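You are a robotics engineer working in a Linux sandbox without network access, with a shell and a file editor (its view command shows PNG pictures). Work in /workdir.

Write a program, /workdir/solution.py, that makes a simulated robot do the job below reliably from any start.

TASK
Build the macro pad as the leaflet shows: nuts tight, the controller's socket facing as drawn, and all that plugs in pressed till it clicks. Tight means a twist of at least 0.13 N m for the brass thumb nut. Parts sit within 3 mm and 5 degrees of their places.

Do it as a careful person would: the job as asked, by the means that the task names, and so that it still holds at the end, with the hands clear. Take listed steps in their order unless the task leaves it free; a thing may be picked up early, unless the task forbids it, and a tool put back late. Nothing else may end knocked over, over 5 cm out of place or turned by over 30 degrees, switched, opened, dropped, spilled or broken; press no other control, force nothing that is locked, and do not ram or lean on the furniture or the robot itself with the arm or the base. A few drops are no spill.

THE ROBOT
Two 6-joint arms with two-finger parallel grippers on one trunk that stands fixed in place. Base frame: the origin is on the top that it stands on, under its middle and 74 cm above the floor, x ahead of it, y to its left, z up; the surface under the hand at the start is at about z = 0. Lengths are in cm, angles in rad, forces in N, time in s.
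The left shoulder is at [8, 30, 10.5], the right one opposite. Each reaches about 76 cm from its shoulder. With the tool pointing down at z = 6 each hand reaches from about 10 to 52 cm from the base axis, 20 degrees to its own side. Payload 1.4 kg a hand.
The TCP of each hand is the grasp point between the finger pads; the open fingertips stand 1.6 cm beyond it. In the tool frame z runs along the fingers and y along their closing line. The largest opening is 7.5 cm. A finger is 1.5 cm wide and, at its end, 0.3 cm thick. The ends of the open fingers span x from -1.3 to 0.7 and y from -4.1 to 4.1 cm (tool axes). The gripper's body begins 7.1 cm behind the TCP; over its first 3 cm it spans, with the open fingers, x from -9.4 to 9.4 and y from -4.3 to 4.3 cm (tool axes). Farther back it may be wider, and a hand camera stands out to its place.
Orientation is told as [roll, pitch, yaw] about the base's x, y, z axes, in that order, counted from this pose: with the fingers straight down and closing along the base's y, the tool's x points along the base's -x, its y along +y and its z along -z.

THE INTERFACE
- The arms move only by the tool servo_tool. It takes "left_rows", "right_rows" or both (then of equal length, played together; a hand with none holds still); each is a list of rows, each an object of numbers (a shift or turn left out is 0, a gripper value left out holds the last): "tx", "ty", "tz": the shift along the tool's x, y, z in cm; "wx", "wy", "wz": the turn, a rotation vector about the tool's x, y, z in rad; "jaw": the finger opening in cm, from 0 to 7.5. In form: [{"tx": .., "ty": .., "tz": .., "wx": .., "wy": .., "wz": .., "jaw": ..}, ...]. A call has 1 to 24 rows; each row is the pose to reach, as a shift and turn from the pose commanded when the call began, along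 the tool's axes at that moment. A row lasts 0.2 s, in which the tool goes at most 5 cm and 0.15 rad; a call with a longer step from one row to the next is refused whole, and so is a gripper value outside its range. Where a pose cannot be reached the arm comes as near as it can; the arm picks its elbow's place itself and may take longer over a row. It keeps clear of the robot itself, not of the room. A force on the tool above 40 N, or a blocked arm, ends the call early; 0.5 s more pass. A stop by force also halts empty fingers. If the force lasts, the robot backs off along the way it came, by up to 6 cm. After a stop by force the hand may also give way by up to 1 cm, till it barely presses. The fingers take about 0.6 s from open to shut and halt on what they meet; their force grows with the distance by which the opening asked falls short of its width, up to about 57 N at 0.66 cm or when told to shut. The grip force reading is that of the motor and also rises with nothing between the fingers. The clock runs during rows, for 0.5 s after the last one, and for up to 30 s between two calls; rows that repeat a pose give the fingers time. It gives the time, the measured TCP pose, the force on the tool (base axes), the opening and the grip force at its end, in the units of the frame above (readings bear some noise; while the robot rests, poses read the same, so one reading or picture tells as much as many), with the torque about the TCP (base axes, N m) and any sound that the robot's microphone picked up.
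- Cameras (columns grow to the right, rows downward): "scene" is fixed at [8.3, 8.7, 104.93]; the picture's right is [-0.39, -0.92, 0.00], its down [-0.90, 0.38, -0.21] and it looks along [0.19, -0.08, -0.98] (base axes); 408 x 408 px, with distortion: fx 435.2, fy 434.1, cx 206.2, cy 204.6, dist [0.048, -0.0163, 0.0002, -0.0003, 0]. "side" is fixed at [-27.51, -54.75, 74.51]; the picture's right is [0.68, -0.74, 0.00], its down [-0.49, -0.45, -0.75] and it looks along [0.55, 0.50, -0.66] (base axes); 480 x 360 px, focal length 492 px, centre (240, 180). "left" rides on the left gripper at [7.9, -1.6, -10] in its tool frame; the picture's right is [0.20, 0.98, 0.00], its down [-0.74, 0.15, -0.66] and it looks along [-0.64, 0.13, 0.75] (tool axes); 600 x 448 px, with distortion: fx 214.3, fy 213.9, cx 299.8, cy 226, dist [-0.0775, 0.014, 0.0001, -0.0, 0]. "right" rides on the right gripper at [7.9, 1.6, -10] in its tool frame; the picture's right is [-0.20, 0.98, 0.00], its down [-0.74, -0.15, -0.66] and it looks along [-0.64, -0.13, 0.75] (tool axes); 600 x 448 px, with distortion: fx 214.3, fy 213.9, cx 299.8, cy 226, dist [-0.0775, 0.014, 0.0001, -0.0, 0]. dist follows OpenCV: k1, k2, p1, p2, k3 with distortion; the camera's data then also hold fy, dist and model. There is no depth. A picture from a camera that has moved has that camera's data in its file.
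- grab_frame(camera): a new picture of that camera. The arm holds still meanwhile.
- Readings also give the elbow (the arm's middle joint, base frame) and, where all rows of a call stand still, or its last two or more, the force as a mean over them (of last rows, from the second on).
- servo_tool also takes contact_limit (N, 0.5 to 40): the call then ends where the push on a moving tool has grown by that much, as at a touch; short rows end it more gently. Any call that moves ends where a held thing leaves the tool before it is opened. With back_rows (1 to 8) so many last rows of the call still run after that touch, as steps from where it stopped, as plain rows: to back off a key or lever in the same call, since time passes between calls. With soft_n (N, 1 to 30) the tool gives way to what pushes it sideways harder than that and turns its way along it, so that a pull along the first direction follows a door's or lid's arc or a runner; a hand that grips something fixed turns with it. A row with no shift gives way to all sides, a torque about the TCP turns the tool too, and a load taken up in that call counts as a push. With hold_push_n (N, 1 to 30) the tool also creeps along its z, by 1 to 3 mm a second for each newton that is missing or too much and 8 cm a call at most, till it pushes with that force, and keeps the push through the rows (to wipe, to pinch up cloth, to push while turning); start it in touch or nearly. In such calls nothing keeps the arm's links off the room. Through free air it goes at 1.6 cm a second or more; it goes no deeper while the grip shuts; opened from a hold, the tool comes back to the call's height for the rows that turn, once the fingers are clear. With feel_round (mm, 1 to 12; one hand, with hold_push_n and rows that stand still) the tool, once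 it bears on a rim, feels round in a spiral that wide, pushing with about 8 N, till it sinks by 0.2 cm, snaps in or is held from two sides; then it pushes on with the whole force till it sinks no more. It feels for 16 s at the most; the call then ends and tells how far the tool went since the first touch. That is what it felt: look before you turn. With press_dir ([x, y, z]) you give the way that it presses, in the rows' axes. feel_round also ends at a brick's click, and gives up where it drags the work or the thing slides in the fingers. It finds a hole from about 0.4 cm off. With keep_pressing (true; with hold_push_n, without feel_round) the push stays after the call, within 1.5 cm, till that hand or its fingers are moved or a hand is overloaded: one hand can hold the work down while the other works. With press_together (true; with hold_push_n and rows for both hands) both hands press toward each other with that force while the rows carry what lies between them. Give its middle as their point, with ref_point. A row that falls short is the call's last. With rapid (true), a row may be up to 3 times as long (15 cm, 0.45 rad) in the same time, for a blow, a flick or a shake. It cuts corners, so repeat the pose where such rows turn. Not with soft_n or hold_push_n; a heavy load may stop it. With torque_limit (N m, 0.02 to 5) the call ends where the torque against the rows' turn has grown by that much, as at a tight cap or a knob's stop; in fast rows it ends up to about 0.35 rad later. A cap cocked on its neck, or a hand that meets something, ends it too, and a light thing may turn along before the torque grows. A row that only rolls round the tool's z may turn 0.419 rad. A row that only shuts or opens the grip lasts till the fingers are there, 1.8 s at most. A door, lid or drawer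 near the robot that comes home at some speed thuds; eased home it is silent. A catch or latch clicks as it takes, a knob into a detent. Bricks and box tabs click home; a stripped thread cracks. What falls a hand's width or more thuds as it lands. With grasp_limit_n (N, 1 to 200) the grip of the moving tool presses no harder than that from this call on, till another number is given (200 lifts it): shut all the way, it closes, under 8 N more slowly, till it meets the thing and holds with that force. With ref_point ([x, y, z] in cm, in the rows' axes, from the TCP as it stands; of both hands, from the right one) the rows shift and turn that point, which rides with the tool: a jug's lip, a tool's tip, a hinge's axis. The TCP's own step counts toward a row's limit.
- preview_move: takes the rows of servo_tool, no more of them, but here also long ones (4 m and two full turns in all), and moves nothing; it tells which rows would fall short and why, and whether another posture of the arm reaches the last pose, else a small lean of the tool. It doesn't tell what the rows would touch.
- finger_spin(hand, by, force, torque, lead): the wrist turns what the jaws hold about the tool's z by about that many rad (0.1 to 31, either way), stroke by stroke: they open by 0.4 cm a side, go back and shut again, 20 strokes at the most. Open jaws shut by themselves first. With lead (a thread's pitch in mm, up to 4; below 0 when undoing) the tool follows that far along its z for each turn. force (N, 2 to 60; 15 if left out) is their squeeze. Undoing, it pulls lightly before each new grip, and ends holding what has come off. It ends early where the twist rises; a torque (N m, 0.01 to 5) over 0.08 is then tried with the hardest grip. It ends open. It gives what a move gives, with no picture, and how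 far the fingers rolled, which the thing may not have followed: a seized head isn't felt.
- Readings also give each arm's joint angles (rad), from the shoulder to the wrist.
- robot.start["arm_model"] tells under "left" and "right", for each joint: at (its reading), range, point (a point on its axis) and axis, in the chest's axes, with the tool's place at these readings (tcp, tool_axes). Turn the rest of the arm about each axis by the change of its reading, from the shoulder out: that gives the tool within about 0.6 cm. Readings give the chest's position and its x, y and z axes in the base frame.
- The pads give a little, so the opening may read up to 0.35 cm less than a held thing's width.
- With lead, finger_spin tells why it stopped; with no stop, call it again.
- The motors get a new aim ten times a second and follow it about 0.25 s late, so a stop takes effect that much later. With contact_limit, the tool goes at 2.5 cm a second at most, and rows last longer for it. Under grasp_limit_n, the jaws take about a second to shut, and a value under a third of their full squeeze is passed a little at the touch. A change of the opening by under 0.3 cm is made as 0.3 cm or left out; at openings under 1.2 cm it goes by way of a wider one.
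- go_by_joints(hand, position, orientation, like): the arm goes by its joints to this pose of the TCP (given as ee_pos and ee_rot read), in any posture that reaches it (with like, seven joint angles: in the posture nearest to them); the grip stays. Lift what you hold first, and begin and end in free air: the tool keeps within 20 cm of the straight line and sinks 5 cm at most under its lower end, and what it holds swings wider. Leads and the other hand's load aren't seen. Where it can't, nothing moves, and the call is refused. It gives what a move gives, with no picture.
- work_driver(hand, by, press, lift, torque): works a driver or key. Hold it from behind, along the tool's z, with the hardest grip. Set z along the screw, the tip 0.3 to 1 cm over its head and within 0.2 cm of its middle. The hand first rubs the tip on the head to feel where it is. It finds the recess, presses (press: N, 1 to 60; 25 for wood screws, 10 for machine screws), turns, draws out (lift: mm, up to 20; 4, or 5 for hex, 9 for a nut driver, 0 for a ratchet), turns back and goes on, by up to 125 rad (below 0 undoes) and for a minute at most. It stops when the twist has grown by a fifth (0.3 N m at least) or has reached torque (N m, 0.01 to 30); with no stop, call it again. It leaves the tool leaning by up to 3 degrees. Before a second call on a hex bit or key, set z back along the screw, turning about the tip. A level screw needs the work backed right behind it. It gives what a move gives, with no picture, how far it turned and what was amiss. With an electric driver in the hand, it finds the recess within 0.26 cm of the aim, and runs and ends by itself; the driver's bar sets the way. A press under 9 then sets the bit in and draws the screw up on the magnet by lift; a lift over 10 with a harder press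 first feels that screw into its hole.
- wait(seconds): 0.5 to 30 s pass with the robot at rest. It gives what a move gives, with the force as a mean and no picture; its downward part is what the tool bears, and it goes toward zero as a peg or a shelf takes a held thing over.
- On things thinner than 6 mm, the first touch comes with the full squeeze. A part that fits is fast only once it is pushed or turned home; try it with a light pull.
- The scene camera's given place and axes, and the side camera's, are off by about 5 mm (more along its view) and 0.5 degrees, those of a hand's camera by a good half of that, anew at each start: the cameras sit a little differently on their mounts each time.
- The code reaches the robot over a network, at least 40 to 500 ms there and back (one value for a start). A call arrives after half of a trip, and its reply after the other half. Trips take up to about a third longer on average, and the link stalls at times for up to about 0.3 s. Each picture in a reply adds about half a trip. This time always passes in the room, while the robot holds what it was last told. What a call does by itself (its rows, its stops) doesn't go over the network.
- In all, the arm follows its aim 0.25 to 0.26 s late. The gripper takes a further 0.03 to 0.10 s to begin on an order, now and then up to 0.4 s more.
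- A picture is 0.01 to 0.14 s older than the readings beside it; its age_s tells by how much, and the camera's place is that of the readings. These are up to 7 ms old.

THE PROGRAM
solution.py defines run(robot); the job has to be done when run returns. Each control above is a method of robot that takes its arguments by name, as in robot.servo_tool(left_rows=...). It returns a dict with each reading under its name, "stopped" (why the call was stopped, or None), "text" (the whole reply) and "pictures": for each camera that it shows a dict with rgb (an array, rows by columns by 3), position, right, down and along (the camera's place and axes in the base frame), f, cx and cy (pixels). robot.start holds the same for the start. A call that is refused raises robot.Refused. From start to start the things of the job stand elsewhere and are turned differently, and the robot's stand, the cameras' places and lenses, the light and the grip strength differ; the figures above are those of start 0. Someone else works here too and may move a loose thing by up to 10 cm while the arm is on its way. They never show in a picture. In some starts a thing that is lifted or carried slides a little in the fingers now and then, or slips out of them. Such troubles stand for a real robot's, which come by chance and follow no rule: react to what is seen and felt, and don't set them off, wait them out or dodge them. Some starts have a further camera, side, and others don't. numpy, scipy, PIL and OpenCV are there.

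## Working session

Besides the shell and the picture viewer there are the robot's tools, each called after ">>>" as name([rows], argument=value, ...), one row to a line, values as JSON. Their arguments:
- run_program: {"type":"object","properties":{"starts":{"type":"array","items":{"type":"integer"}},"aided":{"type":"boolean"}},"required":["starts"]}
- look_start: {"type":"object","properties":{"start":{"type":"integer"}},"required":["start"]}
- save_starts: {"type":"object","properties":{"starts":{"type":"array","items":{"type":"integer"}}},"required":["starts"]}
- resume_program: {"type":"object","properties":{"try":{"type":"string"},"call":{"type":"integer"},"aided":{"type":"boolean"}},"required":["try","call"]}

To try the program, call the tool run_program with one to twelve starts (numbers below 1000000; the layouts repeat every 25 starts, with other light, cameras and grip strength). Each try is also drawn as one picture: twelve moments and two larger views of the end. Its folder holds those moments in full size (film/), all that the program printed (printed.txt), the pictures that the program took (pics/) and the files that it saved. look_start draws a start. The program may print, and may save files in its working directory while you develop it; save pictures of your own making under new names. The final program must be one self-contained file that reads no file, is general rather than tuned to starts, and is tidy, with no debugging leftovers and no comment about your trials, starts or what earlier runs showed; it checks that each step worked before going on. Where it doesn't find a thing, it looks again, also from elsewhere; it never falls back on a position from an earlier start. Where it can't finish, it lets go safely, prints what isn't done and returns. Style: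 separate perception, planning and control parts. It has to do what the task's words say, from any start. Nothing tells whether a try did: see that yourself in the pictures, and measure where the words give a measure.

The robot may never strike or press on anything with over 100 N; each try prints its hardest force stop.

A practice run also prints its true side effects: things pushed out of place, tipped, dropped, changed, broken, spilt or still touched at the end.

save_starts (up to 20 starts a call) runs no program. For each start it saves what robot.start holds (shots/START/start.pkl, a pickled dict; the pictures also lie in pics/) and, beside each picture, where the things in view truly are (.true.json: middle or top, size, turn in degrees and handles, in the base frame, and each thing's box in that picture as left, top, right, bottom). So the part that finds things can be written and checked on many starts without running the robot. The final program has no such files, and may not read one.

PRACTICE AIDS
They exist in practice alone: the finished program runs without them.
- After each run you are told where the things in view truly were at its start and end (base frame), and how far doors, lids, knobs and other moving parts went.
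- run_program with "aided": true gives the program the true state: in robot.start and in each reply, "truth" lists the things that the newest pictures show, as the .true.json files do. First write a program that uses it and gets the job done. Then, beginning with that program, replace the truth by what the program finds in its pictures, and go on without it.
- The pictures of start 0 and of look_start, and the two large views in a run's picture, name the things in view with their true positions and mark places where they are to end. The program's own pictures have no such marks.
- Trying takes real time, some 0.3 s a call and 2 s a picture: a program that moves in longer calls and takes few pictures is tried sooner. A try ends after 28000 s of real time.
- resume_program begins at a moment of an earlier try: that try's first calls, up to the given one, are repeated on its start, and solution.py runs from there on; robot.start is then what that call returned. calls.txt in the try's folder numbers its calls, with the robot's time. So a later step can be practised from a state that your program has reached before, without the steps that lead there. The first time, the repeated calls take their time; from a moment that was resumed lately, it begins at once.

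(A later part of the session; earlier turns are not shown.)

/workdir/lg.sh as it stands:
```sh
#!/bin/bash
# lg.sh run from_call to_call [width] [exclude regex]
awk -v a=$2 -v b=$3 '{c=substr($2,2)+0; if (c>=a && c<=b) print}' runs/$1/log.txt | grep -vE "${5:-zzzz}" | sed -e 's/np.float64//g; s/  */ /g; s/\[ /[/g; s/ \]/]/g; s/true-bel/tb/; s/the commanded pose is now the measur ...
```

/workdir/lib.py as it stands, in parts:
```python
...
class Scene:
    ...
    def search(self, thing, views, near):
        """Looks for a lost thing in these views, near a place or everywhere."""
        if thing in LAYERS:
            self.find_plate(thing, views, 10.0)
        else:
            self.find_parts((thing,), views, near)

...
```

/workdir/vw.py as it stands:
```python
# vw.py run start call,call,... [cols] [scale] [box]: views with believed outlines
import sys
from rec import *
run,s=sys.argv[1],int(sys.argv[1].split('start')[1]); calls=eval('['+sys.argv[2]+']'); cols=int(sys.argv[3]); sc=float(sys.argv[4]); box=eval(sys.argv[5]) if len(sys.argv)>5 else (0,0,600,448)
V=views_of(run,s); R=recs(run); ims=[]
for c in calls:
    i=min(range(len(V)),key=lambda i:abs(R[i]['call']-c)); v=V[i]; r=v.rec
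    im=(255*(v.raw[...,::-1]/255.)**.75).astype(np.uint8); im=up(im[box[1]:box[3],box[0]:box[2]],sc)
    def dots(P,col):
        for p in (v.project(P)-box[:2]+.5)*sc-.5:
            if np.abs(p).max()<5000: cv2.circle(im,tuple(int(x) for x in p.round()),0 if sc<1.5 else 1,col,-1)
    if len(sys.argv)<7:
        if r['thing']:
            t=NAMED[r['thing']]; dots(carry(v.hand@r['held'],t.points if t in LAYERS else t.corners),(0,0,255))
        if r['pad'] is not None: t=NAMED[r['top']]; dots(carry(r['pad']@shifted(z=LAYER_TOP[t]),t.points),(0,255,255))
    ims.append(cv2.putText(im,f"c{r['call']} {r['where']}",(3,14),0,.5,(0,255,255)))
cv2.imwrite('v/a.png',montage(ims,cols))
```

View /workdir/v/a.png

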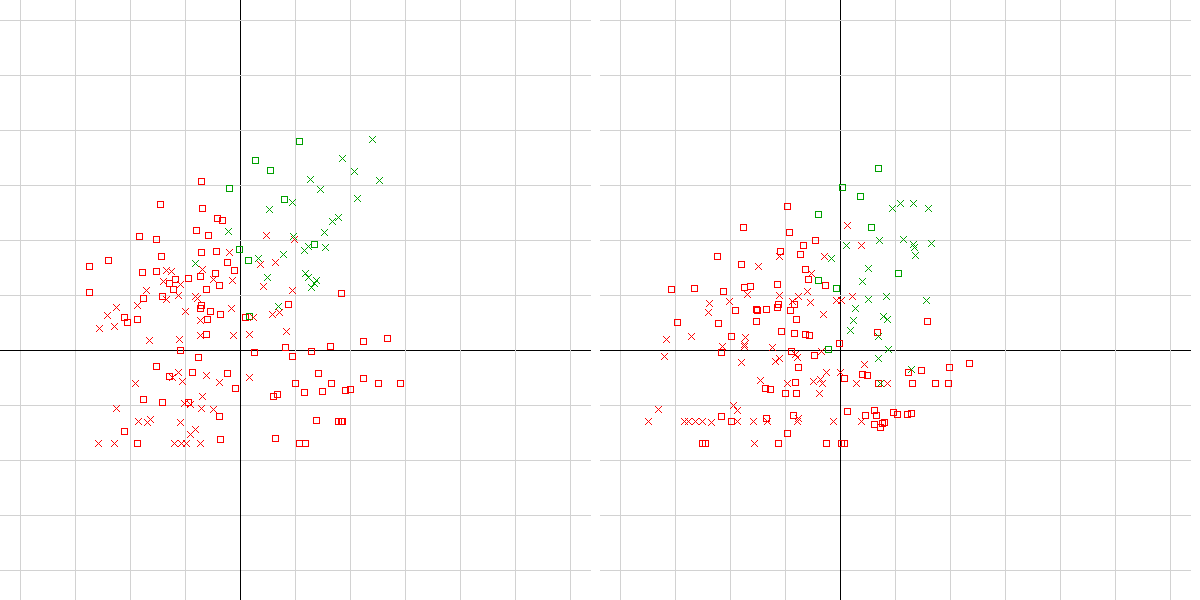

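```bash
cd /workdir; sed -n 1,42p src/33_parts.py; sed -n 148,160p src/33_parts.py; cat src/30_view.py
```

```text
# ================================================================ perception: small parts

BLOB_HEIGHT = 0.75
ON_TABLE = np.array([0.5, 0.5, 0.03, 0.005, 0.005, 0.3])      # how far a part on the table may be from a first guess
IN_HAND = np.array([0.2, 0.2, 0.03, 0.001, 0.001, 0.001])     # the same in the fingers, which square it up

PAINT_WEIGHTS = np.array([0.3, 1.5, 2.0])                    # hue counts most, since shadows and glare change the brightness

Find = collections.namedtuple("Find", "part score frame")


def find_blobs(view, shade):
    """The places of the patches of a shade that are about as large as a small part."""
    low, high = np.array(SHADES[shade], np.float32).T
    mask = cv2.inRange(view.tones, low - TONE_BLUR / 2, high + TONE_BLUR / 2) & (255 * (view.clearance > 2)).astype(np.uint8)
    _, _, stats, middles = cv2.connectedComponentsWithStats(cv2.morphologyEx(mask, cv2.MORPH_CLOSE, np.ones((5, 5))))
    places = view.on_plane(middles[1:], BLOB_HEIGHT)
    scales = view.lens.focal[0] / carry(inverse(view.camera), places)[:, 2]
    areas, spans = stats[1:, 4] / scales ** 2, stats[1:, 2:4].max(1) / scales
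    return places[(areas > 0.35) & (stats[1:, 4] > 8) & (spans < 6.5) & (view.sharpness(places) > 3)]


def closest_views(views, place, count):
    """The views that show a small place best."""
    ring = place + disc(1.2, 0)[::3]
    worth = np.array([view.sharpness(place) * (view.camera[2, 3] / norm(view.camera[:3, 3] - place))
                      * view.shows(view.project(ring), 3).mean() ** 2 for view in views])
    return [views[i] for i in np.argsort(-worth)[:count] if worth[i] > max(1.0, 0.55 * worth.max())]


def resemblance(view, part, frame):
    """How well a drawing of the part's colour at this pose matches the view: 1 at best."""
    pixels = view.project(carry(frame, part.corners))
    corner = np.floor(pixels.min(0)) - 4
    width, height = np.minimum(np.ceil(pixels.max(0)) + 5 - corner, 200).astype(int)
    drawing = np.zeros((3 * height, 3 * width), np.uint8)
    for solid, value in [(part.corners, 255)] + [(solid, 0) for solid in part.trim]:
        fill_hull(drawing, 3 * (view.project(carry(frame, solid)) - corner) + 1, value)
    drawn = cv2.GaussianBlur(cv2.resize(drawing, (width, height), interpolation=cv2.INTER_AREA) / 255, (0, 0), 1.0)
    window = np.stack(np.meshgrid(np.arange(width), np.arange(height)), -1) + corner
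    shown, rgb = view.shows(window, 2), sample(view.rgb, window)
    drawn, tone = drawn[shown], tones(rgb[shown])
    """The pose of a thing in the fingers; None if the view does not show it well."""
    if thing in LAYERS:
        fit = Sighting(view, thing, guess, 0.3)
        if fit.good:
            return fit.frame
        lengthwise = (inverse(fit.frame) @ guess)[0, 3]      # with both ends hidden, the view can't tell this
        return fit.frame @ shifted(x=lengthwise) if fit.agreeing >= max(45, 0.6 * fit.shown) else None
    fit = Fit([view], thing, guess, IN_HAND, (5, 3, 2, 2))
    return fit.frame if fit.agreeing >= max(7, 0.65 * fit.shown) else None


# ================================================================ perception: pictures

TABLE_RGB = np.array([95.0, 105.0, 115.0])      # every picture is balanced to give the table this colour
BARE, TAKEN = 1, 2                              # what a pixel shows: the table, or something on it
ROUND = np.linspace(0, 2 * math.pi, 16, endpoint=False)

# A finger, as corners of slices across it: x from, x to, thickness, z.
WIDE_OPEN, FINGERTIP = 7.5, 1.56
FINGER_SLICES = ((-0.55, 0.61, 0.28, FINGERTIP), (-2.53, 0.69, 0.65, -0.9), (-6.2, 0.8, 2.6, -5.3), (-7.0, 0.8, 2.6, -7.0))


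def finger_corners(opening, side):
    return np.array([(x, side * (opening / 2 + y), z) for far, near, thick, z in FINGER_SLICES
                     for x in (far, near) for y in (0, thick)])


def box_corners(xs, ys, zs):
    return np.array([(x, y, z) for x in xs for y in ys for z in zs], float)


class Lens:
    def __init__(self, picture):
        self.focal = np.array([picture["f"], picture.get("fy", picture["f"])])
        self.middle = np.array([picture["cx"], picture["cy"]])
        self.bend = np.array(picture.get("dist", [0.0] * 5))[:2]
        self.height, self.width = picture["rgb"].shape[:2]

    def _stretch(self, flat):
        square = np.minimum((flat * flat).sum(-1, keepdims=True), 4.0)
        return 1 + self.bend[0] * square + self.bend[1] * square ** 2

    def project(self, points):
        """Pixels of points in the camera's frame; what lies behind it lands far outside."""
        flat = points[..., :2] / np.maximum(points[..., 2:], 1e-2)
        return flat * self._stretch(flat) * self.focal + self.middle

    def rays(self, pixels):
        bent = (np.asarray(pixels, float) - self.middle) / self.focal
        flat = bent
        for _ in range(8):
            flat = bent / self._stretch(flat)
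        return np.concatenate([flat, np.ones_like(flat[..., :1])], -1)


def sample(image, pixels, method=cv2.INTER_LINEAR, border=cv2.BORDER_REPLICATE):
    """The image's values at pixels of any array shape."""
    grid = np.clip(pixels, -1e4, 1e4).astype(np.float32)
    shape = grid.shape[:-1]
    if grid.ndim != 3:
        grid = grid.reshape(-1, 1, 2)
    return cv2.remap(image, grid, None, method, borderMode=border).reshape(shape + image.shape[2:])


def tones(rgb):
    """Brightness, warmth (red over blue) and greenness, as logarithms; the table's are all 0."""
    r, g, b = np.moveaxis(np.log((rgb + 10) / (TABLE_RGB + 10).astype(np.float32)), -1, 0)
    return np.stack([(r + g + b) / 3, r - b, g - (r + b) / 2], -1)


def hue(rgb):
    """Blueness and greenness, as logarithms."""
    r, g, b = np.moveaxis(np.log(rgb), -1, 0)
    return np.stack([b - r, g - (r + b) / 2], -1)


def fill_hull(image, pixels, value):
    if len(pixels) > 2:
        corners = np.round(np.clip(pixels, -2000, 2000) * 8).astype(np.int32)
        cv2.fillConvexPoly(image, cv2.convexHull(corners), value, shift=3)


def beside_gripper(lens, body, opening, *held):
    """The pixels of a hand's camera that its own gripper, and the solids that it holds, leave free."""
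    to_camera = inverse(body.camera_in_hand())
    solids = [box_corners((-8, -0.1), (-4.7, 4.7), (-6.9, -9.5)), box_corners((-8, -1), (-4, 4), (-9, -15)), *held]
    for side in (-1, 1):
        corners = finger_corners(opening, side)
        solids += [corners[i:i + 8] for i in (0, 4, 8)]
    free = np.ones((lens.height, lens.width), np.uint8)
    for corners in solids:
        fill_hull(free, lens.project(carry(to_camera, corners)), 0)
    return free


class View:
    """A picture of a hand's camera, with the arm's state when it was taken."""

    def __init__(self, picture, body, reading, opening, robot_balls=(), last_table=None):
        self.body, self.reading, self.opening = body, reading, opening
        self.lens = Lens(picture)
        self.raw = picture["rgb"]
        self.robot_balls = robot_balls
        self.shows_load = False      # whether what the hand holds was made out in it
        self.update()
        self.mask_robot()
        self.table = self._table_colour(last_table)

    def update(self):
        """Takes up the arm's latest calibration."""
        self.hand = self.body.hand(self.reading)
        self.camera = self.hand @ self.body.camera_in_hand()

    def mask_robot(self):
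        self.free = beside_gripper(self.lens, self.body, self.opening)
        self.forget()
        for ball in self.robot_balls:
            middle = carry(inverse(self.camera), ball[:3])
            if middle[2] > 0.3 * ball[3] and norm(middle) > 1.2 * ball[3]:
                first = unit(cross(middle, [1.0, 0.1, 0]))
                second = unit(cross(middle, first))
                rim = middle + ball[3] * (np.outer(np.cos(ROUND), first) + np.outer(np.sin(ROUND), second))
                fill_hull(self.free, self.lens.project(rim[rim[:, 2] > 0.5]), 0)

    def mask_solid(self, corners):
        """Leaves out what a convex thing hides."""
        fill_hull(self.free, self.project(corners), 0)
        self.forget("clearance", "ground")

    def _table_colour(self, last):
        """The table's colour in this picture: near the last one if that is known, else the bluest of the common colours."""
        small = cv2.resize(self.raw, None, fx=0.25, fy=0.25, interpolation=cv2.INTER_AREA).astype(float) + 1
        rgb = small[(cv2.resize(self.free, small.shape[1::-1], interpolation=cv2.INTER_NEAREST) > 0) & (small[..., 1] > 45)]
        if last is None:
            counts, blues, greens = np.histogram2d(*hue(rgb).T, [np.arange(-0.2, 0.8, 0.01), np.arange(-0.2, 0.2, 0.01)])
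            counts = cv2.GaussianBlur(counts, (0, 0), 1.5)
            blue, green = np.argwhere((counts == cv2.dilate(counts, np.ones((13, 13)))) & (counts > 0.4 * counts.max()))[-1]
            return np.median(rgb[(np.abs(hue(rgb) - [blues[blue], greens[green]]) < 0.04).all(1)], 0)
        like = (np.abs(hue(rgb) - hue(last)) < 0.04).all(1)
        return np.median(rgb[like], 0) if like.sum() > 0.05 * small[..., 0].size else last

    def rgb(self):
        return cv2.GaussianBlur(self.raw.astype(np.float32), (0, 0), 0.7) * (TABLE_RGB / self.table).astype(np.float32)

    def tones(self):
        return tones(cv2.GaussianBlur(self.rgb, (0, 0), 0.7))

    def clearance(self):
        """Each pixel's distance from the gripper and from the picture's border."""
        framed = cv2.copyMakeBorder(self.free, 1, 1, 1, 1, cv2.BORDER_CONSTANT, value=0)
        return cv2.distanceTransform(framed, cv2.DIST_L2, 3)[1:-1, 1:-1]

    def ground(self):
        """For each pixel BARE, TAKEN, or 0 if it does not tell."""
        bare, shown = table_like(self.tones), self.clearance > 3
        return sum(value * cv2.erode((where & shown).astype(np.uint8), np.ones((2, 2))) for value, where in ((BARE, bare), (TAKEN, ~bare)))

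    def ground_at(self, points):
        return sample(self.ground, self.project(points), cv2.INTER_NEAREST, cv2.BORDER_CONSTANT) * (self.sharpness(points) > 4)

    def forget(self, *names):
        """Frees the working copies of the picture; they are made again when needed."""
        for name in names or ("rgb", "tones", "clearance"):
            self.__dict__.pop(name, None)

    def retire(self):
        """Frees the picture; only where it shows bare table is kept."""
        self.ground = self.ground
        self.forget("raw", "free", "rgb", "tones", "clearance")

    def project(self, points):
        return self.lens.project(carry(inverse(self.camera), points))

    def shows(self, pixels, margin=2.0):
        return sample(self.clearance, pixels, cv2.INTER_NEAREST, cv2.BORDER_CONSTANT) > margin

    def on_plane(self, pixels, height):
        """Where the rays through these pixels meet a level plane; far away if they do not."""
        rays, eye = self.lens.rays(pixels) @ self.camera[:3, :3].T, self.camera[:3, 3]
        return eye + rays * (height - eye[2]) / np.minimum(rays[..., 2:], -1e-3)

    def sharpness(self, points):
        return level_sharpness(self.lens, self.camera, points)


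def finger_rims(opening):
    """Points along the outlines of both fingertips as the hand's camera sees them, and the outlines' directions."""
    points, ways = [], []
    for side in (-1, 1):
        corners = finger_corners(opening, side)[[7, 3, 2, 0, 4]]
        for start, end, count in zip(corners, corners[1:], (8, 3, 3, 8)):
            points += [start + share * (end - start) for share in np.linspace(0.2, 0.8, count)]
            ways += [side * (end - start)] * count
    return np.array(points), np.array(ways)


def camera_shift(views):
    """How far a hand's camera is from its stated place, judged by where its views show the fingertips."""
    grey = np.median([view.rgb.mean(-1) for view in views], 0).astype(np.float32)
    points, ways = finger_rims(views[0].opening)
    shift = np.zeros(3)

    def seen(local):
        return views[0].lens.project(carry(inverse(views[0].body.mount), local - shift))

    for reach in (9, 7, 4, 2, 2):
        pixels, offsets = seen(points), np.arange(-reach, reach + 0.1, 0.25)
        along = unit(seen(points + 0.01 * ways) - pixels)
        across = np.c_[-along[:, 1], along[:, 0]]
        profiles = sample(grey, pixels[:, None] + across[:, None] * offsets[:, None], cv2.INTER_CUBIC)
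        gaps = offsets[np.gradient(profiles, axis=1).argmax(1)]
        effect = np.stack([((seen(points - 1e-3 * axis) - pixels) * across).sum(1) / 1e-3 for axis in np.eye(3)], 1)
        step = np.zeros(3)
        for _ in range(5):
            weighed = effect.T / ((reach / 6) ** 2 + (gaps - effect @ step) ** 2)
            step = np.linalg.solve(weighed @ effect + np.eye(3) / 0.3 ** 2, weighed @ gaps - shift / 0.3 ** 2)
        shift = shift + step
    return shift


def level_sharpness(lens, camera, points):
    """Pixels per cm with which a camera sees a level surface at these points."""
    local = carry(inverse(camera), points)
    return lens.focal[0] * np.sqrt(np.abs(camera[2, 3] - points[..., 2]) / np.maximum(local[..., 2], 1.0) ** 3)


def table_like(tone):
    """Bare table, shadows included."""
    light, warm, green = np.moveaxis(tone, -1, 0)
    return (np.abs(warm) < 0.085) & (np.abs(green) < 0.055) & (light > -0.6) & (light < 0.4)


class Grid:
    """Cells over the table; rows run along x, columns along y."""

    def __init__(self, step, xs=(-8, 64), ys=(-100, 50)):
        self.step, self.corner = step, np.array([xs[0], ys[0]], float)
        self.x, self.y = np.meshgrid(np.arange(*xs, step), np.arange(*ys, step), indexing="ij")
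        self.shape = self.x.shape

    def points(self, height):
        return np.stack([self.x, self.y, np.full(self.shape, float(height))], -1)

    def pixels(self, points):
        return ((np.asarray(points)[..., :2] - self.corner) / self.step)[..., ::-1]

    def place(self, pixels):
        return np.asarray(pixels, float)[..., ::-1] * self.step + self.corner


def mosaic(views, grid, height):
    """The views' colours on a level plane, each cell from the view that shows it best, and how well."""
    points = grid.points(height)
    rgb, best = np.zeros(grid.shape + (3,), np.float32), np.zeros(grid.shape, np.float32)
    for view in views:
        pixels = view.project(points)
        worth = view.sharpness(points) * view.shows(pixels, 4)
        worth *= (view.camera[2, 3] - height) / np.linalg.norm(points - view.camera[:3, 3], axis=-1)
        better = worth > best
        rgb[better], best[better] = sample(view.rgb, pixels)[better], worth[better]
    return rgb, best
```

```bash
cd /workdir; python3 vw.py 042_start13 "536,543" 2 1.2
```

```text
(no output)
```

View /workdir/v/a.png

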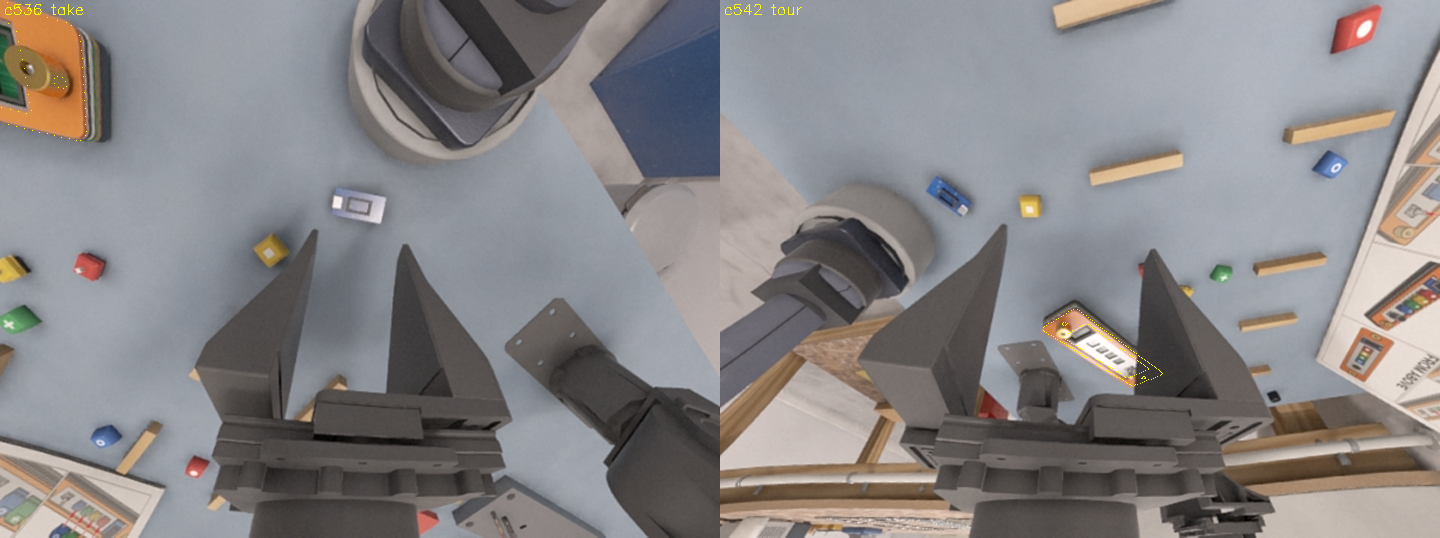

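```bash
cd /workdir; echo S21; ./lg.sh 042_start21 440 545 330 "in hand|pad |twirl|stopped in" | grep -A40 "===== 12"; ./lg.sh 042_start21 645 667 230; echo S4; ./lg.sh 042_start4 270 285 260;  ./lg.sh 042_start4 520 640 330 "in hand|pad "
```

```text
S21
1069.9 c645 in hand ok 15/18 [-0.04 0.05 -0. 0. -0. -0.] tb [0.06 0.07 0.01] dy0 tilt0
1069.9 c645 pad 98/118 good=False [0.09 0.07 -0.07 0.19]
1069.9 c645 rim [-0.28 0.37 0.5] held moved [-0. 0.02 0.05] w1.35 gf56.7 F[-1.1, 0.3, 7.1] tb [0.06 0.03 0.07] dy0 tilt0 yaw -180
1074.8 c647 seek True 2 [0. 0.08 0.48] [-0. -0.08 0.23]
1076.4 c648 ! ['heard: snap']
1078.0 c649 home True [-0.03 -0.08 0.02] w1.35 gf57.0 F[-0.5, 2.0, 6.2] tb [-0.01 0.01 0.05] dy0 tilt1
1080.3 c651 ===== 15 plug in the yellow switch (real 1947 s, cpu 49)
1080.3 c651 take yellow switch [15.24 -26.3 0.] y43 t0.0 right cost 1.6 yaw -90 at [0. -0.61 1.96] pitch 23 fit=False touch=False
1085.8 c653 confirm [0.02 0.01 0. 0. 0. -0.78] tb [0.05 -0.01 0.05] dy0 tilt0 ['ch 1.00']
1096.1 c662 closed w1.44 gf51.1 F[0.1, -0.6, 0.7] [-0.01 0.1 0.02 -0.04 -0.3 0.34]
1098.1 c663 ! ['stopped in row 5 (right hand): the held thing left the tool; ']
1098.1 c663 TROUBLE the yellow switch has slipped ['fetch', 'put_aside', 'take', 'follow', 'play']
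1098.1 c663 held [16.2 -27.11 3.33] y42 t0.1 tb [-0.9 2.41 -3.28] dy12 tilt71 w0.0 gf43.6 F[-0.7, 0.8, -1.1]
1100.7 c666 search yellow switch#0 1 views: [15.34 -24.74 0.] y-127 t0.0 tb [-0.04 0.04 0.05] dy1 tilt74
1100.7 c666 TROUBLE there is no way to move the yellow switch ['plug', 'insert', 'fetch', 'uncover', 'put_aside']
1100.7 c666 TROUBLE there is no way to move the yellow switch ['plug', 'insert', 'fetch', 'uncover', 'put_aside']
1100.7 c666 TROUBLE there is no way to move the yellow switch ['plug', 'insert', 'fetch', 'uncover', 'put_aside']
1100.7 c666 TROUBLE there is no way to move the yellow switch ['plug', 'insert', 'fetch', 'uncover', 'put_aside']
1100.7 c666 GAVE UP
1100.7 c666 ===== 16 plug in the green switch (real 1968 s, cpu 52)
1100.7 c666 take green switch [21.23 -39.01 0.] y57 t0.0 right cost 0.0 yaw 0 at [0. 0. 2.4] pitch 0 fit=True touch=False
S4
 418.4 c270 ! ["right hand out of reach, approached as far as the arm can: row 1 (row 1: the arm would meet the robot's body; short by 0.6 cm and 0.07 rad)"]
 419.2 c271 ! ["right hand out of reach, approached as far as the arm can: row 1 (row 1: the arm would meet the robot's body; short by 0.7 cm and 0.07 rad)"]
 419.9 c272 ! ["right hand out of reach, approached as far as the arm can: row 1 (row 1: the arm would meet the robot's body; short by 0.7 cm and 0.07 rad)"]
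 420.7 c273 ! ["right hand out of reach, approached as far as the arm can: row 1 (row 1: the arm would meet the robot's body; short by 0.7 cm and 0.07 rad)"]
 421.5 c274 ! ["right hand out of reach, approached as far as the arm can: row 1 (row 1: the arm would meet the robot's body; short by 0.6 cm and 0.07 rad)"]
 422.3 c275 ! ["right hand out of reach, approached as far as the arm can: row 1 (row 1: the arm would meet the robot's body; short by 0.7 cm and 0.07 rad)"]
 423.1 c276 ! ["right hand out of reach, approached as far as the arm can: row 1 (row 1: the arm would meet the robot's body; short by 0.6 cm and 0.07 rad)"]
 423.9 c277 ! ["right hand out of reach, approached as far as the arm can: row 1 (row 1: the arm would meet the robot's body; short by 0.6 cm and 0.07 rad)"]
 424.7 c278 ! ["right hand out of reach, approached as far as the arm can: row 1 (row 1: the arm would meet the robot's body; short by 0.7 cm and 0.07 rad)"]
 425.5 c279 ! ["right hand out of reach, approached as far as the arm can: row 1 (row 1: the arm would meet the robot's body; short by 0.7 cm and 0.07 rad)"]
 426.2 c280 ! ["right hand out of reach, approached as far as the arm can: row 1 (row 1: the arm would meet the robot's body; short by 0.7 cm and 0.07 rad)"]
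 427.0 c281 ! ["right hand out of reach, approached as far as the arm can: row 1 (row 1: the arm would meet the robot's body; short by 0.7 cm and 0.07 rad)"]
 427.0 c281 TROUBLE the arm did not get there [  'tighten', 'settle', 'follow']
 428.4 c282 ! ['stopped in row 4 (right hand): the held thing left the tool; ']
 428.4 c282 TROUBLE stopped in row 4 (right hand): the held thing left the tool;  ['tighten', 'reach_nut', 'travel', 'follow', 'play']
 429.8 c284 pad 13/117 good=False NO
 429.8 c284 TROUBLE the pad is not where it was [  'tighten', 'reach_nut', 'see_pad']
 429.8 c284 search top frame 1 views: [9.46 -52.53 2.03] y-36 t0.4 tb [0.04 0.14 0.02] dy-0 tilt0
 814.4 c530 closed w0.9 gf28.8 F[-0.7, 0.9, 2.4] [0.03 0.02 -0.07 0.12 -0.07 0.17]
 816.0 c532 taken w0.9 gf28.2 F[1.0, 0.7, -0.4] held [0.03 0.09 -0.08 0. -0. -0.] tb [-0.03 0.04 -0.03] dy-1 tilt1
 828.4 c541 rim [0. 0.2 0.5] held moved [0.12 0.05 -0.17] w0.88 gf28.2 F[-0.4, 0.0, 2.8] tb [-0.06 0.16 -0.11] dy-1 tilt1 yaw -90
 841.8 c548 seek True 6 [0.09 0. 0.87] [-0.02 0.12 0.51] W0.49 [0.09 0.01 0.85] [0.06 -0.01 0.84] [-0.03 0.13 0.48]
 844.6 c550 ! ['heard: snap']
 846.0 c551 home True [-0.01 0.15 0.4] w0.88 gf53.0 F[0.7, -0.7, 6.0] tb [-0.1 0.2 -0.21] dy-1 tilt0
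 848.9 c553 ===== 13 plug in the display (real 1706 s, cpu 42)
 848.9 c553 take display [45.47 -55.79 0.] y35 t0.0 right cost 1.8 yaw 180 at [0. 0. 1.96] pitch 0 fit=True touch=False
 853.0 c555 confirm [0.27 -0.12 0. 0. 0. 0.46] tb [-0.16 0.03 0.01] dy-1 tilt0 ['ay 0.96', 'ay 0.69']
 864.4 c567 closed w2.91 gf48.8 F[0.4, 0.3, -0.5] [0.01 -0.05 0.3 0.08 -0.14 -0.03]
 866.0 c569 taken w2.91 gf49.0 F[-0.2, 0.4, 0.0] held [-0.16 -0. 0.29 0. -0. 0.] tb [-0.02 0.03 0.05] dy-1 tilt2
 879.1 c578 rim [0.2 0.35 0.38] held moved [-0.09 -0.02 0.14] w2.91 gf48.8 F[0.4, -1.0, 5.8] tb [-0.17 0.32 0.24] dy-1 tilt2 yaw 0
 907.2 c592 seek False 14 [-0.04 0.09 0.38] [0.07 -0. 0.38] [0.04 0.05 0.38] [0.02 -0.07 0.41] [-0.14 0.16 0.41] [-0.02 0.16 0.38] [-0.1 0.02 0.39] [0.15 0.17 0.39] [-0.13 -0.05 0.39] [-0.07 0.27 0.39] [0.17 -0.02 0.4] [-0.25 0.3 0.38] [-0.13 0.06 0.41] [-0.02 0.13 0.39]
 912.3 c598 rim [-0.12 -0.21 0.38] held moved [-0. -0. 0.01] w2.91 gf49.2 F[0.7, -0.6, 5.2] tb [-0.19 0.3 0.26] dy-1 tilt2 yaw 2
 940.5 c612 seek False 14 [-0.08 0.01 0.39] [0.08 0.06 0.43] [-0.02 0.16 0.4] [0.04 -0.05 0.39] [-0.03 0.06 0.41] [-0.15 0.15 0.4] [0.03 0.15 0.4] [-0.22 0.08 0.39] [0.19 0.16 0.39] [0.23 0.02 0.38] [-0.19 -0.04 0.42] [0.02 0.18 0.42] [0.08 -0.18 0.37] [-0.07 0.28 0.4]
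 945.6 c618 rim [-0.06 0.43 0.38] held moved [0.01 0. -0.02] w2.91 gf48.3 F[-0.2, -0.9, 5.5] tb [-0.16 0.32 0.24] dy-0 tilt2 yaw -2
 973.8 c632 seek False 14 [-0.01 0.14 0.4] [0.01 -0.11 0.41] [-0.01 0.01 0.39] [-0.07 0.07 0.38] [0.06 0.07 0.4] [-0.15 0.01 0.38] [-0.17 0.15 0.4] [0.02 0.18 0.42] [0.18 -0.04 0.41] [0.18 0.22 0.39] [-0.06 0.05 0.43] [-0.06 0.32 0.39] [-0.13 -0.09 0.41] [0.06 -0.04 0.39]
 973.8 c632 TROUBLE the display does not go into its seat [   'plug', 'insert']
 973.8 c632 held [4.98 -49.06 2.19] y141 t0.2 tb [-0.18 0.36 0.22] dy-0 tilt2 w2.91 gf49.1 F[-0.7, 0.2, 4.1]
 973.8 c632 put display [4. -59. 0.] y171 t0.0
 982.8 c639 put [4. -59.08 0.] y171 t0.0 tb [-0.2 0.28 0.01] dy-0 tilt0
 982.8 c639 TROUBLE there is no way to move the display [ 'plug', 'insert', 'fetch', 'put_aside']
 982.8 c639 TROUBLE there is no way to move the display [ 'plug', 'insert', 'fetch', 'put_aside']
 982.8 c639 TROUBLE there is no way to move the display [ 'plug', 'insert', 'fetch', 'put_aside']
 982.8 c639 TROUBLE there is no way to move the display [ 'plug', 'insert', 'fetch', 'put_aside']
 982.8 c639 GAVE UP
 982.8 c639 ===== 14 plug in the red switch (real 1967 s, cpu 47)
 982.8 c639 take red switch [16.94 -40.16 0.] y27 t0.0 right cost 0.0 yaw 0 at [0. 0. 2.4] pitch 0 fit=True touch=False
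```

```bash
cd /workdir; cat > st.py <<'EOF'
import sys,glob,re
rows={}
for d in sorted(glob.glob(f'runs/{sys.argv[1]}_*'),key=lambda d:int(d.split('start')[1])):
    name=None
    for l in open(d+'/log.txt'):
        m=re.search(r'===== \d+ (.*) \(real',l)
        if m: name=m[1].split()[-1]; name=name if 'start' in m[1] or 'plug' in m[1] else None; (rows.setdefault(name,{}).setdefault(d.split('start')[1],[]).append('|') if name else 0)
        if name:
            o=rows[name][d.split('start')[1]]
            m=re.search(r'seek (True|False) (\d+)(.*)',l)
            if m: o.append(str(m[3].count('['))+('' if m[1]=='True' else 'X'))
            if 'home False' in l: o.append('h')
            if 'TOP' in l: o.append('T' if 'True' in l else 't')
            if 'heard' in l and 'pop' in l: o.append('p')
            if 'TROUBLE' in l: o.append('!')
for n,r in rows.items():
    if n: print(f'{n:10}', '  '.join(s+':'+' '.join(o).replace('| ','|').replace(' |','|')[1:] for s,o in r.items()))
EOF
python3 st.py 042; ./lg.sh 042_start21 400 560 400 "in hand|pad |twirl|stopped in" | grep -A22 "===== 12"
```

```text
nut        0:1|1  1:3|1  2:1|1  4:1|1  6:2|1  9:! 6|1  10:5|1  13:11|2  16:0|1  17:2|1  21:3|1
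controller 0:1  1:11  2:9  4:5  6:14X 10  9:1  10:4  13:! ! ! !  16:1  17:1 ! ! ! ! !  21:1 h t 14X 4 h t ! 1
display    0:1 h T  1:6 h t 14 h T  2:! ! 10 h T  4:14X 14X 14X ! ! ! ! !  6:3  9:1 p h T  10:2 h T  16:2 h T  17:4 h T  21:4 h T
switch     0:! 1|4|! 4|4  1:2|4|1|1  2:14X 1|8|! 9|2  4:3|1|4|1  6:1|1|1|2  9:! ! ! ! !|2|1|! ! ! ! !  10:2|1|1|1  16:1|2|1|2  17:14X 5|2|  21:2|! ! ! ! !|2|1
keycap     0:1|1|1|1  1:1|1|!  2:1|1|14X 1|  4:! ! ! ! !|  6:! 1|1|1 h t !  9:2 h t !  10:1|1|1|1  16:1|1|1|1  21:1|! 4 h t !
knob       0:  10:4  16:2
 739.0 c402 ===== 12 plug in the controller (real 1286 s, cpu 40)
 739.0 c402 take controller [32.51 -13.34 0.] y-59 t0.0 right cost 0.3 yaw 90 at [0. 0. 2.36] pitch 0 fit=True touch=True
 741.8 c404 confirm [0. 0.06 0. 0. 0. -2.23] tb [0.04 -0.09 0.] dy0 tilt0 ['er 0.94']
 754.5 c416 closed w1.76 gf15.5 F[-0.4, -0.9, 0.4] [0. 0.01 0.1 -0.01 0.09 0.31]
 766.7 c427 closed w0.88 gf31.0 F[0.6, -0.4, 1.4] [-0.05 0.08 -0.06 0.12 -0.18 -0.23]
 768.5 c429 taken w0.88 gf31.4 F[1.2, -0.2, -0.2] held [0.01 -0.07 -0.07 0. -0. 0.] tb [-0. 0.04 -0.] dy1 tilt1
 777.8 c437 rim [-0.13 0.89 0.5] held moved [-0.24 -0.06 0.42] w0.88 gf30.7 F[-0.1, 0.7, 5.6] tb [-0.34 0.05 0.42] dy-0 tilt0 yaw 90
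 780.5 c438 seek True 1 [0.03 -0.14 0.23]
 786.9 c442 home False [0.03 -0.13 0.14] w0.88 gf32.0 F[-0.1, -2.2, 7.8] tb [-0.23 -0.03 0.48] dy-0 tilt1
 801.1 c453 TOP False [-0.13 0.08 0.11] w0.59 gf0.0 F[-0.9, -0.4, 7.6] tb [-0.42 -0.3 0.32] dy1 tilt12
 815.4 c466 closed w0.88 gf29.0 F[-0.3, -0.8, 4.1] [-0.06 0.01 -0.21 -0.14 0.04 -0.05]
 822.5 c473 rim [-0.01 -0.41 0.5] held moved [0.17 0.11 -0.17] w0.88 gf29.0 F[0.4, -0.2, 5.1] tb [-0.22 -0.1 -0.09] dy-0 tilt12 yaw 92
 854.0 c487 seek False 14 [-0.05 0.07 0.47] [-0.04 0.07 0.47] [-0.05 0.03 0.46] [-0.02 0.04 0.46] [0. -0.08 0.46] [0.01 -0.06 0.44] [0.02 -0.11 0.46] [0.02 0.04 0.47] [0.04 0.04 0.47] [0.23 -0.19 0.94] [0.32 -0.19 0.96] [0.23 -0.03 0.97] [-0.06 -0.01 0.47] [0.07 0.16 0.87]
 862.3 c495 rim [0.21 0.67 0.5] held moved [-0.29 -0.19 0.46] w0.88 gf28.8 F[1.4, 0.2, 5.3] tb [-0.39 -0. 0.41] dy-0 tilt12 yaw 88
 871.6 c499 seek True 4 [-0.05 -0.03 0.5] [0.01 -0.04 0.5] [0.02 0.11 0.5] [0.21 -0.06 0.1]
 878.0 c503 home False [0.13 -0.09 -0.02] w0.9 gf28.3 F[0.7, -2.0, 6.6] tb [-0.42 0.07 0.43] dy0 tilt13
 892.2 c514 TOP False [0.24 -0.08 0.29] w0.59 gf0.2 F[0.6, -1.9, 8.9] tb [-0.44 0.17 0.12] dy0 tilt13
 906.5 c527 closed w0.9 gf27.1 F[1.2, -0.7, 4.4] [-0.02 0.09 -0.23 -0.39 -0.19 -0.17]
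 906.5 c527 TROUBLE the controller does not go into its seat [   'plug', 'insert']
 906.5 c527 held [25.25 -13.63 1.39] y-88 t0.4 tb [-0.35 -0.06 0.11] dy0 tilt13 w0.9 gf27.1 F[1.2, -0.7, 4.4]
 906.5 c527 put controller [26. -5. 0.] y-88 t0.0
 915.7 c534 put [26.03 -4.94 0.] y-88 t0.0 tb [-0.53 -0.06 0.] dy0 tilt0
 915.7 c534 take controller [26.03 -4.94 0.] y-88 t0.0 right cost 0.3 yaw 90 at [0. 0. 2.36] pitch 0 fit=True touch=True
```

```bash
cd /workdir; ./lg.sh 042_start21 429 438 300; echo S6; ./lg.sh 042_start6 0 999 420 "twirl|stopped in" | grep -A26 "===== 12" | grep -E "rim|seek|home|pad |in hand"; echo;  ./lg.sh 042_start6 760 815 300 | grep -A30 "green keycap (real" | head -32
```

```text
 768.5 c429 in hand ok 17/18 [0.01 -0.01 0.01 0. -0. -0.] tb [-0. 0.04 -0.] dy1 tilt1
 768.5 c429 taken w0.88 gf31.4 F[1.2, -0.2, -0.2] held [0.01 -0.07 -0.07 0. -0. 0.] tb [-0. 0.04 -0.] dy1 tilt1
 771.2 c431 in hand ok 14/18 [-0. 0.02 -0. 0. 0. -0.] tb [-0.02 -0. -0.03] dy-0 tilt0
 771.2 c431 pad 200/222 good=True [-0.09 0.16 -0.12 0.24]
 777.8 c437 in hand ok 13/18 [0.01 -0.03 -0. 0. 0. -0.] tb [-0.09 0.01 -0.] dy-0 tilt0
 777.8 c437 pad 198/220 good=True [-0.06 0.15 -0.17 0.03]
 777.8 c437 rim [-0.13 0.89 0.5] held moved [-0.24 -0.06 0.42] w0.88 gf30.7 F[-0.1, 0.7, 5.6] tb [-0.34 0.05 0.42] dy-0 tilt0 yaw 90
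 780.5 c438 seek True 1 [0.03 -0.14 0.23]
S6
 785.8 c458 in hand ok 23/23 [0.05 0. 0. -0. 0. 0.] tb [0.07 -0. -0.06] dy1 tilt0
 821.8 c487 in hand ok 17/17 [0.03 -0.01 0. 0. -0. -0.] tb [0.08 -0.13 -0.05] dy-0 tilt2
 826.9 c489 in hand ok 16/17 [-0. 0.01 0. -0. -0. -0.] tb [0.01 -0.05 0.03] dy0 tilt2
 826.9 c489 pad 201/221 good=True [0. 0.08 -0.2 0.01]
 832.2 c494 in hand ok 12/17 [-0.01 0.01 -0. 0. 0. -0.] tb [0.08 -0.2 -0.05] dy0 tilt2
 832.2 c494 pad 190/217 good=True [-0.09 0.02 -0.22 0.17]
 832.2 c494 rim [0.08 0.48 0.5] held moved [-0.15 -0.02 0.22] w0.88 gf54.6 F[0.3, 0.1, 2.1] tb [-0.05 -0.16 0.17] dy0 tilt2 yaw 90
 862.8 c508 seek False 14 [0.01 0.01 0.5] [-0.04 -0.03 0.49] [0.04 -0.01 0.52] [-0.11 0.09 0.51] [0.03 0.03 0.51] [0.15 -0.19 0.5] [0.01 -0.1 0.5] [0.02 0.1 0.52] [0.13 0.01 0.53] [-0.08 -0.12 0.5] [-0.12 -0.01 0.49] [0.1 0.12 0.52] [-0.1 0.2 0.51] [0.23 0.04 0.51]
 864.3 c510 in hand ok 16/17 [0.05 -0.01 -0.01 -0. 0. 0.] tb [0. -0.19 0.27] dy0 tilt1
 864.3 c510 pad 203/220 good=True [-0.1 -0. -0.21 0.16]
 868.6 c514 in hand ok 12/18 [0.11 0.01 0. -0. -0. 0.] tb [0.19 -0.1 0.19] dy0 tilt1
 868.6 c514 pad 185/204 good=True [-0.03 0. -0.21 0.13]
 868.6 c514 rim [-0.17 -0.46 0.5] held moved [0.17 0.01 -0.03] w0.88 gf55.1 F[1.2, 0.0, 6.1] tb [0.21 -0.1 0.16] dy0 tilt1 yaw 92
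 892.5 c525 seek True 11 [-0.1 -0.08 0.52] [0.04 0.01 0.52] [-0.03 0.09 0.53] [0.14 -0.13 0.51] [-0.06 0.03 0.53] [0.03 0.11 0.52] [-0.02 -0.09 0.52] [0.13 -0.05 0.5] [-0.12 0.04 0.53] [0.19 0.03 0.41] W0.07
```

```bash
cd /workdir; for s in 2 17; do echo S$s; ./lg.sh 042_start$s 560 999 400 | grep -B6 -A6 "seek False" | grep -E "rim|seek|home|pad |in hand"; done; echo S1; ./lg.sh 042_start1 0 999 400 | grep -A45 "===== 13" | grep -E "closed|rim|seek|home|TOP|heard"; echo; for s in 0 10 16 17; do ./lg.sh 042_start$s 0 999 200 | grep -A25 "===== 13" | grep -E "closed|rim|seek|home|TOP|heard" | head -7; done
```

```text
S2
 920.7 c561 in hand ok 13/18 [0.01 0.03 -0. 0. -0. -0.] tb [0.16 -0.04 -0.1] dy0 tilt1
 920.7 c561 pad 114/127 good=True [-0.07 -0.08 -0.22 0.09]
 926.6 c567 in hand ok 12/18 [-0.06 -0.06 -0. 0. -0. -0.] tb [0.14 -0.04 -0.08] dy-0 tilt0
 926.6 c567 pad 95/114 good=True [-0.1 -0.01 -0.28 0.13]
 926.6 c567 rim [0.39 0.31 0.5] held moved [-0.27 -0.07 0.36] w1.36 gf52.4 F[0.7, -1.0, 4.3] tb [-0.09 -0.02 0.28] dy-0 tilt0 yaw 0
 956.4 c581 seek False 14 [0.07 0. 0.51] [-0.13 -0.03 0.52] [-0.07 -0. 0.51] [0.01 0.07 0.52] [0.03 0.05 0.53] [-0.06 -0.15 0.51] [0.01 -0.07 0.51] [0.12 -0.03 0.52] [-0. 0.12 0.51] [-0.15 0.13 0.5] [0.09 -0.12 0.5] [0.13 0.09 0.54] [0.04 0.24 0.5] [-0.24 -0.1 0.51]
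 957.9 c583 in hand ok 14/18 [0. 0.04 -0.01 0. -0. -0.] tb [-0.12 0.03 0.22] dy1 tilt1
 957.9 c583 pad 98/124 good=True [-0. -0.07 -0.26 -0.11]
 962.9 c588 in hand ok 12/18 [0.08 0.02 -0. 0. -0. -0.] tb [-0.02 -0.05 0.26] dy0 tilt0
 962.9 c588 pad 87/111 good=True [-0.04 -0.05 -0.27 -0.05]
 962.9 c588 rim [0.03 -0.39 0.5] held moved [0.07 0.06 0.01] w1.36 gf51.6 F[0.0, 0.2, 5.9] tb [-0.03 -0.05 0.27] dy0 tilt0 yaw 2
1272.3 c810 in hand ok 13/15 [0. -0. -0. 0. 0. -0.] true ?
1272.3 c810 pad 109/152 good=True [-0.1 -0.02 -0.24 -0.17]
1278.1 c816 in hand NO 6/16 [-0.02 -0. 0. -0. 0. 0.] true ?
1278.1 c816 pad 96/132 good=True [-0.14 -0.03 -0.29 -0.14]
1278.1 c816 rim [0.1 -0.03 0.33] held moved [0.1 -0.02 -0.15] w1.68 gf52.0 F[0.5, -0.5, 4.0] true ? yaw 0
1308.0 c830 seek False 14 [0.12 0.24 0.51] [0.21 -0.02 0.37] [0.16 0.01 0.35] [0.13 -0.03 0.4] [0.15 0.02 0.35] [0.12 0.02 0.33] [0.09 -0.02 0.33] [0.07 -0.01 0.35] [0.07 -0. 0.34] [0.08 -0.02 0.42] [0.08 -0.04 0.37] [0.09 -0.03 0.37] [0.08 0.01 0.37] [0.08 -0.04 0.37]
1309.7 c832 in hand NO 8/16 [-0.04 0. -0.01 -0. 0. 0.] true ?
1309.7 c832 pad 96/144 good=False [-0.06 0.04 -0.27 -0.02]
1315.5 c838 in hand NO 6/15 [0. -0. 0. 0. -0. -0.] true ?
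1315.5 c838 pad 93/132 good=False [0. 0.02 -0.28 -0.1]
1315.5 c838 rim [0.23 -0.36 0.33] held moved [-0.13 0.03 0.2] w1.68 gf51.9 F[-0.4, -1.3, 3.8] true ? yaw 2
1318.0 c839 seek True 1 [0.26 -0.02 0.14]
S17
1201.3 c720 in hand NO 6/17 [0.05 0.02 0. 0. -0. -0.] tb [0.14 0.1 0.13] dy0 tilt3
1201.3 c720 pad 116/130 good=True [-0.07 0.03 -0.09 -0.33]
1205.1 c724 in hand ok 11/15 [-0.11 0. -0. -0. -0. 0.] tb [0.09 -0. 0.09] dy-0 tilt2
1205.1 c724 pad 99/108 good=True [-0.07 0.02 -0.1 -0.24]
1205.1 c724 rim [-0.01 0.19 0.5] held moved [-0.12 -0. 0.01] w1.36 gf57.6 F[-0.5, 0.7, 5.9] tb [0.09 -0.01 0.1] dy-0 tilt2 yaw -0
1233.2 c738 seek False 14 [-0. -0. 0.53] [-0.04 -0.02 0.52] [0.03 0.06 0.5] [0.01 -0.06 0.51] [0.09 0.05 0.5] [-0.13 -0.03 0.51] [0.09 -0.03 0.49] [0. -0.11 0.47] [-0.17 -0.09 0.53] [-0.09 -0.01 0.51] [-0.1 0.15 0.51] [0.13 -0.06 0.51] [0.02 -0.31 0.51] [0.09 0.17 0.51]
1234.6 c740 in hand ok 15/17 [0.12 0. -0. -0. -0. 0.] tb [0.16 0.07 0.09] dy1 tilt2
1234.6 c740 pad 104/123 good=True [-0.07 0.03 -0.12 -0.2]
1238.2 c744 in hand ok 14/16 [-0.1 -0. -0. 0. 0. -0.] tb [0.12 -0.11 0.12] dy0 tilt2
1238.2 c744 pad 94/110 good=True [0.04 -0. -0.15 -0.06]
1238.2 c744 rim [0.1 -0.33 0.5] held moved [0. -0. 0.03] w1.36 gf57.7 F[-1.2, 0.6, 6.5] tb [0.11 -0.13 0.15] dy0 tilt2 yaw 2
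S1
 951.6 c455 closed w2.85 gf48.9 F[-1.7, 0.0, 0.0] [-0. 0.01 0.19 -0.11 0.15 0.13]
 966.0 c465 rim [-0.41 0.09 0.38] held moved [-0.04 -0.01 0.05] w2.85 gf49.6 F[0.4, -0.2, 6.3] tb [-0.17 0.24 0.15] dy0 tilt8 yaw 180
 985.3 c473 seek True 7 [0.09 -0.02 0.41] [0.06 -0.14 0.4] [0.13 -0.14 0.41] [0.17 -0.09 0.4] [0.08 -0.14 0.42] [-0.07 -0.2 0.3] W0.27
 992.6 c477 home False [0.02 -0.21 0.3] w2.85 gf49.3 F[-3.3, -0.4, 5.3] tb [-0.25 0.11 0.03] dy0 tilt11
1008.2 c487 TOP False [-0.04 -0.42 1.18] w0.7 gf0.6 F[-3.3, 0.4, 9.2] tb [-0.36 0.18 -0.75] dy-0 tilt2
1025.6 c499 closed w2.89 gf49.2 F[-0.2, 0.2, 0.2] [-0.08 0.15 0.03 -0.05 -0.1 0.27]
1035.0 c507 rim [-0.24 -0.55 0.38] held moved [0.13 0.04 -0.22] w2.89 gf49.0 F[-0.1, -1.0, 6.6] tb [-0.25 0.22 0.03] dy0 tilt1 yaw -178
1069.8 c521 seek True 14 [0.22 0.02 0.38] [-0.09 -0.21 0.38] [0.13 -0.05 0.37] [-0.04 -0.12 0.39] [0.02 0.04 0.39] [0.01 -0.2 0.39] [0.22 -0.04 0.39] [0.2 -0.07 0.38] [0.11 -0.18 0.39] [0. -0.11 0.4] [0.16 0.13 0.4] [0.2 -0.19 0.4] [0.02 -0.02 0.41] [-0.15 -0.02 0.25]
1076.9 c525 home False [-0.14 -0.03 0.3] w2.89 gf48.7 F[-0.2, 0.1, 8.9] tb [-0.32 0.21 0.01] dy-0 tilt2
1088.8 c533 ! ['heard: snap']
1090.7 c534 TOP True [0.08 -0.04 0.93] w0.55 gf0.1 F[-1.1, 0.7, 4.9] tb [-0.33 -0.01 -0.82] dy-1 tilt0
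1112.7 c547 closed w1.36 gf53.0 F[0.5, -0.1, 0.0] [0.16 -0.06 0.02 0.13 0.25 -0.01]
1125.0 c555 rim [0.06 0.5 0.5] held moved [0.05 0.13 -0.12] w1.36 gf52.0 F[-0.7, 1.4, 6.7] tb [-0.21 0.11 -0.01] dy-0 tilt1 yaw -0
1130.8 c557 seek True 2 [-0.06 -0.08 0.49] [0.09 0.14 0.12]
1132.6 c558 ! ['heard: snap']
1134.4 c559 home True [0.08 0.13 0.01] w1.36 gf53.0 F[0.0, -0.6, 5.3] tb [-0.17 0.09 -0.02] dy-0 tilt0
1156.9 c573 closed w1.4 gf53.1 F[0.5, -0.4, -0.6] [0.05 0.04 0.1 0.12 0.07 -0.04]

 895.9 c536 closed w2.88 gf52.0 F[0.2, -0.4, 0.2] [-0.03 0.05 0.05 -0.32 0.06 -0.22]
 942.0 c566 closed w2.85 gf52.5 F[0.5, -0.2, 0.1] [0.04 0. 0.07 -0.08 0.17 0.11]
 952.3 c574 rim [-0.02 0.44 0.38] held moved [0.04 0.02 -0.18] w2.85 gf53.2 F[0.1, -0.4, 5.2] tb [-0.12 -0.09 0.01] dy1 tilt10 yaw -0
 956.8 c576 seek True 2 [-0.06 -0.05 0.27] W0.21
 962.9 c580 home False [-0.21 -0.01 0.18] w2.85 gf53.0 F[0.2, -2.5, 8.3] tb [0.05 -0.08 0.01] dy-0 tilt11
 973.0 c589 ! ['heard: snap']
 974.5 c590 TOP True [-0.08 0.11 0.89] w0.7 gf0.6 F[2.3, -1.5, 7.7] tb [-0.09 -0.18 -0.8] dy3 tilt0
 836.2 c464 closed w2.88 gf49.4 F[-0.9, 0.2, 0.3] [0.02 -0.02 0.14 -0.08 0.39 0.06]
 857.0 c476 rim [0.08 0.26 0.38] held moved [0.05 0. -0.04] w2.88 gf49.5 F[0.4, 1.0, 6.5] tb [0.03 -0.16 0.08] dy0 tilt2 yaw -180
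 863.6 c479 seek True 3 [0.01 0.06 0.37] [0.05 -0.1 0.25] W0.19
 869.7 c483 home False [0.05 -0.02 0.12] w2.88 gf49.5 F[-1.1, -2.2, 9.1] tb [0.03 -0.07 0.14] dy-0 tilt4
 879.1 c491 ! ['heard: snap']
 880.6 c492 TOP True [-0.23 -0.02 0.89] w0.59 gf0.1 F[-0.8, -1.1, 6.1] tb [0.02 -0.34 -0.73] dy-3 tilt0
 893.5 c503 closed w1.37 gf50.9 F[-0.4, -0.5, -0.5] [-0.09 -0.06 -0.03 0.1 0.05 -0.1]
 773.5 c491 closed w1.09 gf59.8 F[0.8, -0.4, 2.2] [-0.06 0.01 0.08 0.14 -0.32 -0.53]
 828.7 c531 closed w2.91 gf55.7 F[-0.5, 0.7, 1.6] [-0.07 0.03 0.16 -0.07 -0.1 0.1]
 836.7 c539 rim [-0.04 0.37 0.38] held moved [-0.03 -0.01 0.05] w2.91 gf56.0 F[-0.1, -0.2, 4.5] tb [-0.12 -0.01 0.06] dy2 tilt1 yaw -0
1152.6 c680 closed w2.88 gf55.8 F[1.3, -1.0, -0.7] [-0.15 0.01 0.15 0.01 -0.18 0.22]
1163.1 c688 rim [-0.01 0.28 0.38] held moved [-0.03 -0.01 0.04] w2.88 gf56.2 F[0.6, 1.1, 5.3] tb [0.2 0.05 0.08] dy-1 tilt2 yaw 0
1171.3 c692 seek True 4 [-0.09 -0.09 0.39] [-0.01 0.08 0.39] [0.08 -0.08 0.35] [0.11 0.12 0.16]
1176.8 c696 home False [0.07 0.13 0.11] w2.88 gf55.7 F[-0.7, 0.7, 6.5] tb [0.24 0.09 0.14] dy-0 tilt2
1186.0 c705 ! ['heard: snap']
1187.4 c706 TOP True [-0.03 -0.13 0.78] w0.56 gf0.4 F[-1.9, 1.3, 6.6] tb [0.01 0.23 -0.62] dy0 tilt0
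1197.0 c716 closed w1.36 gf58.0 F[0.2, -0.2, 0.3] [0.04 -0.01 0.08 -0.06 -0.1 -0.12]
```

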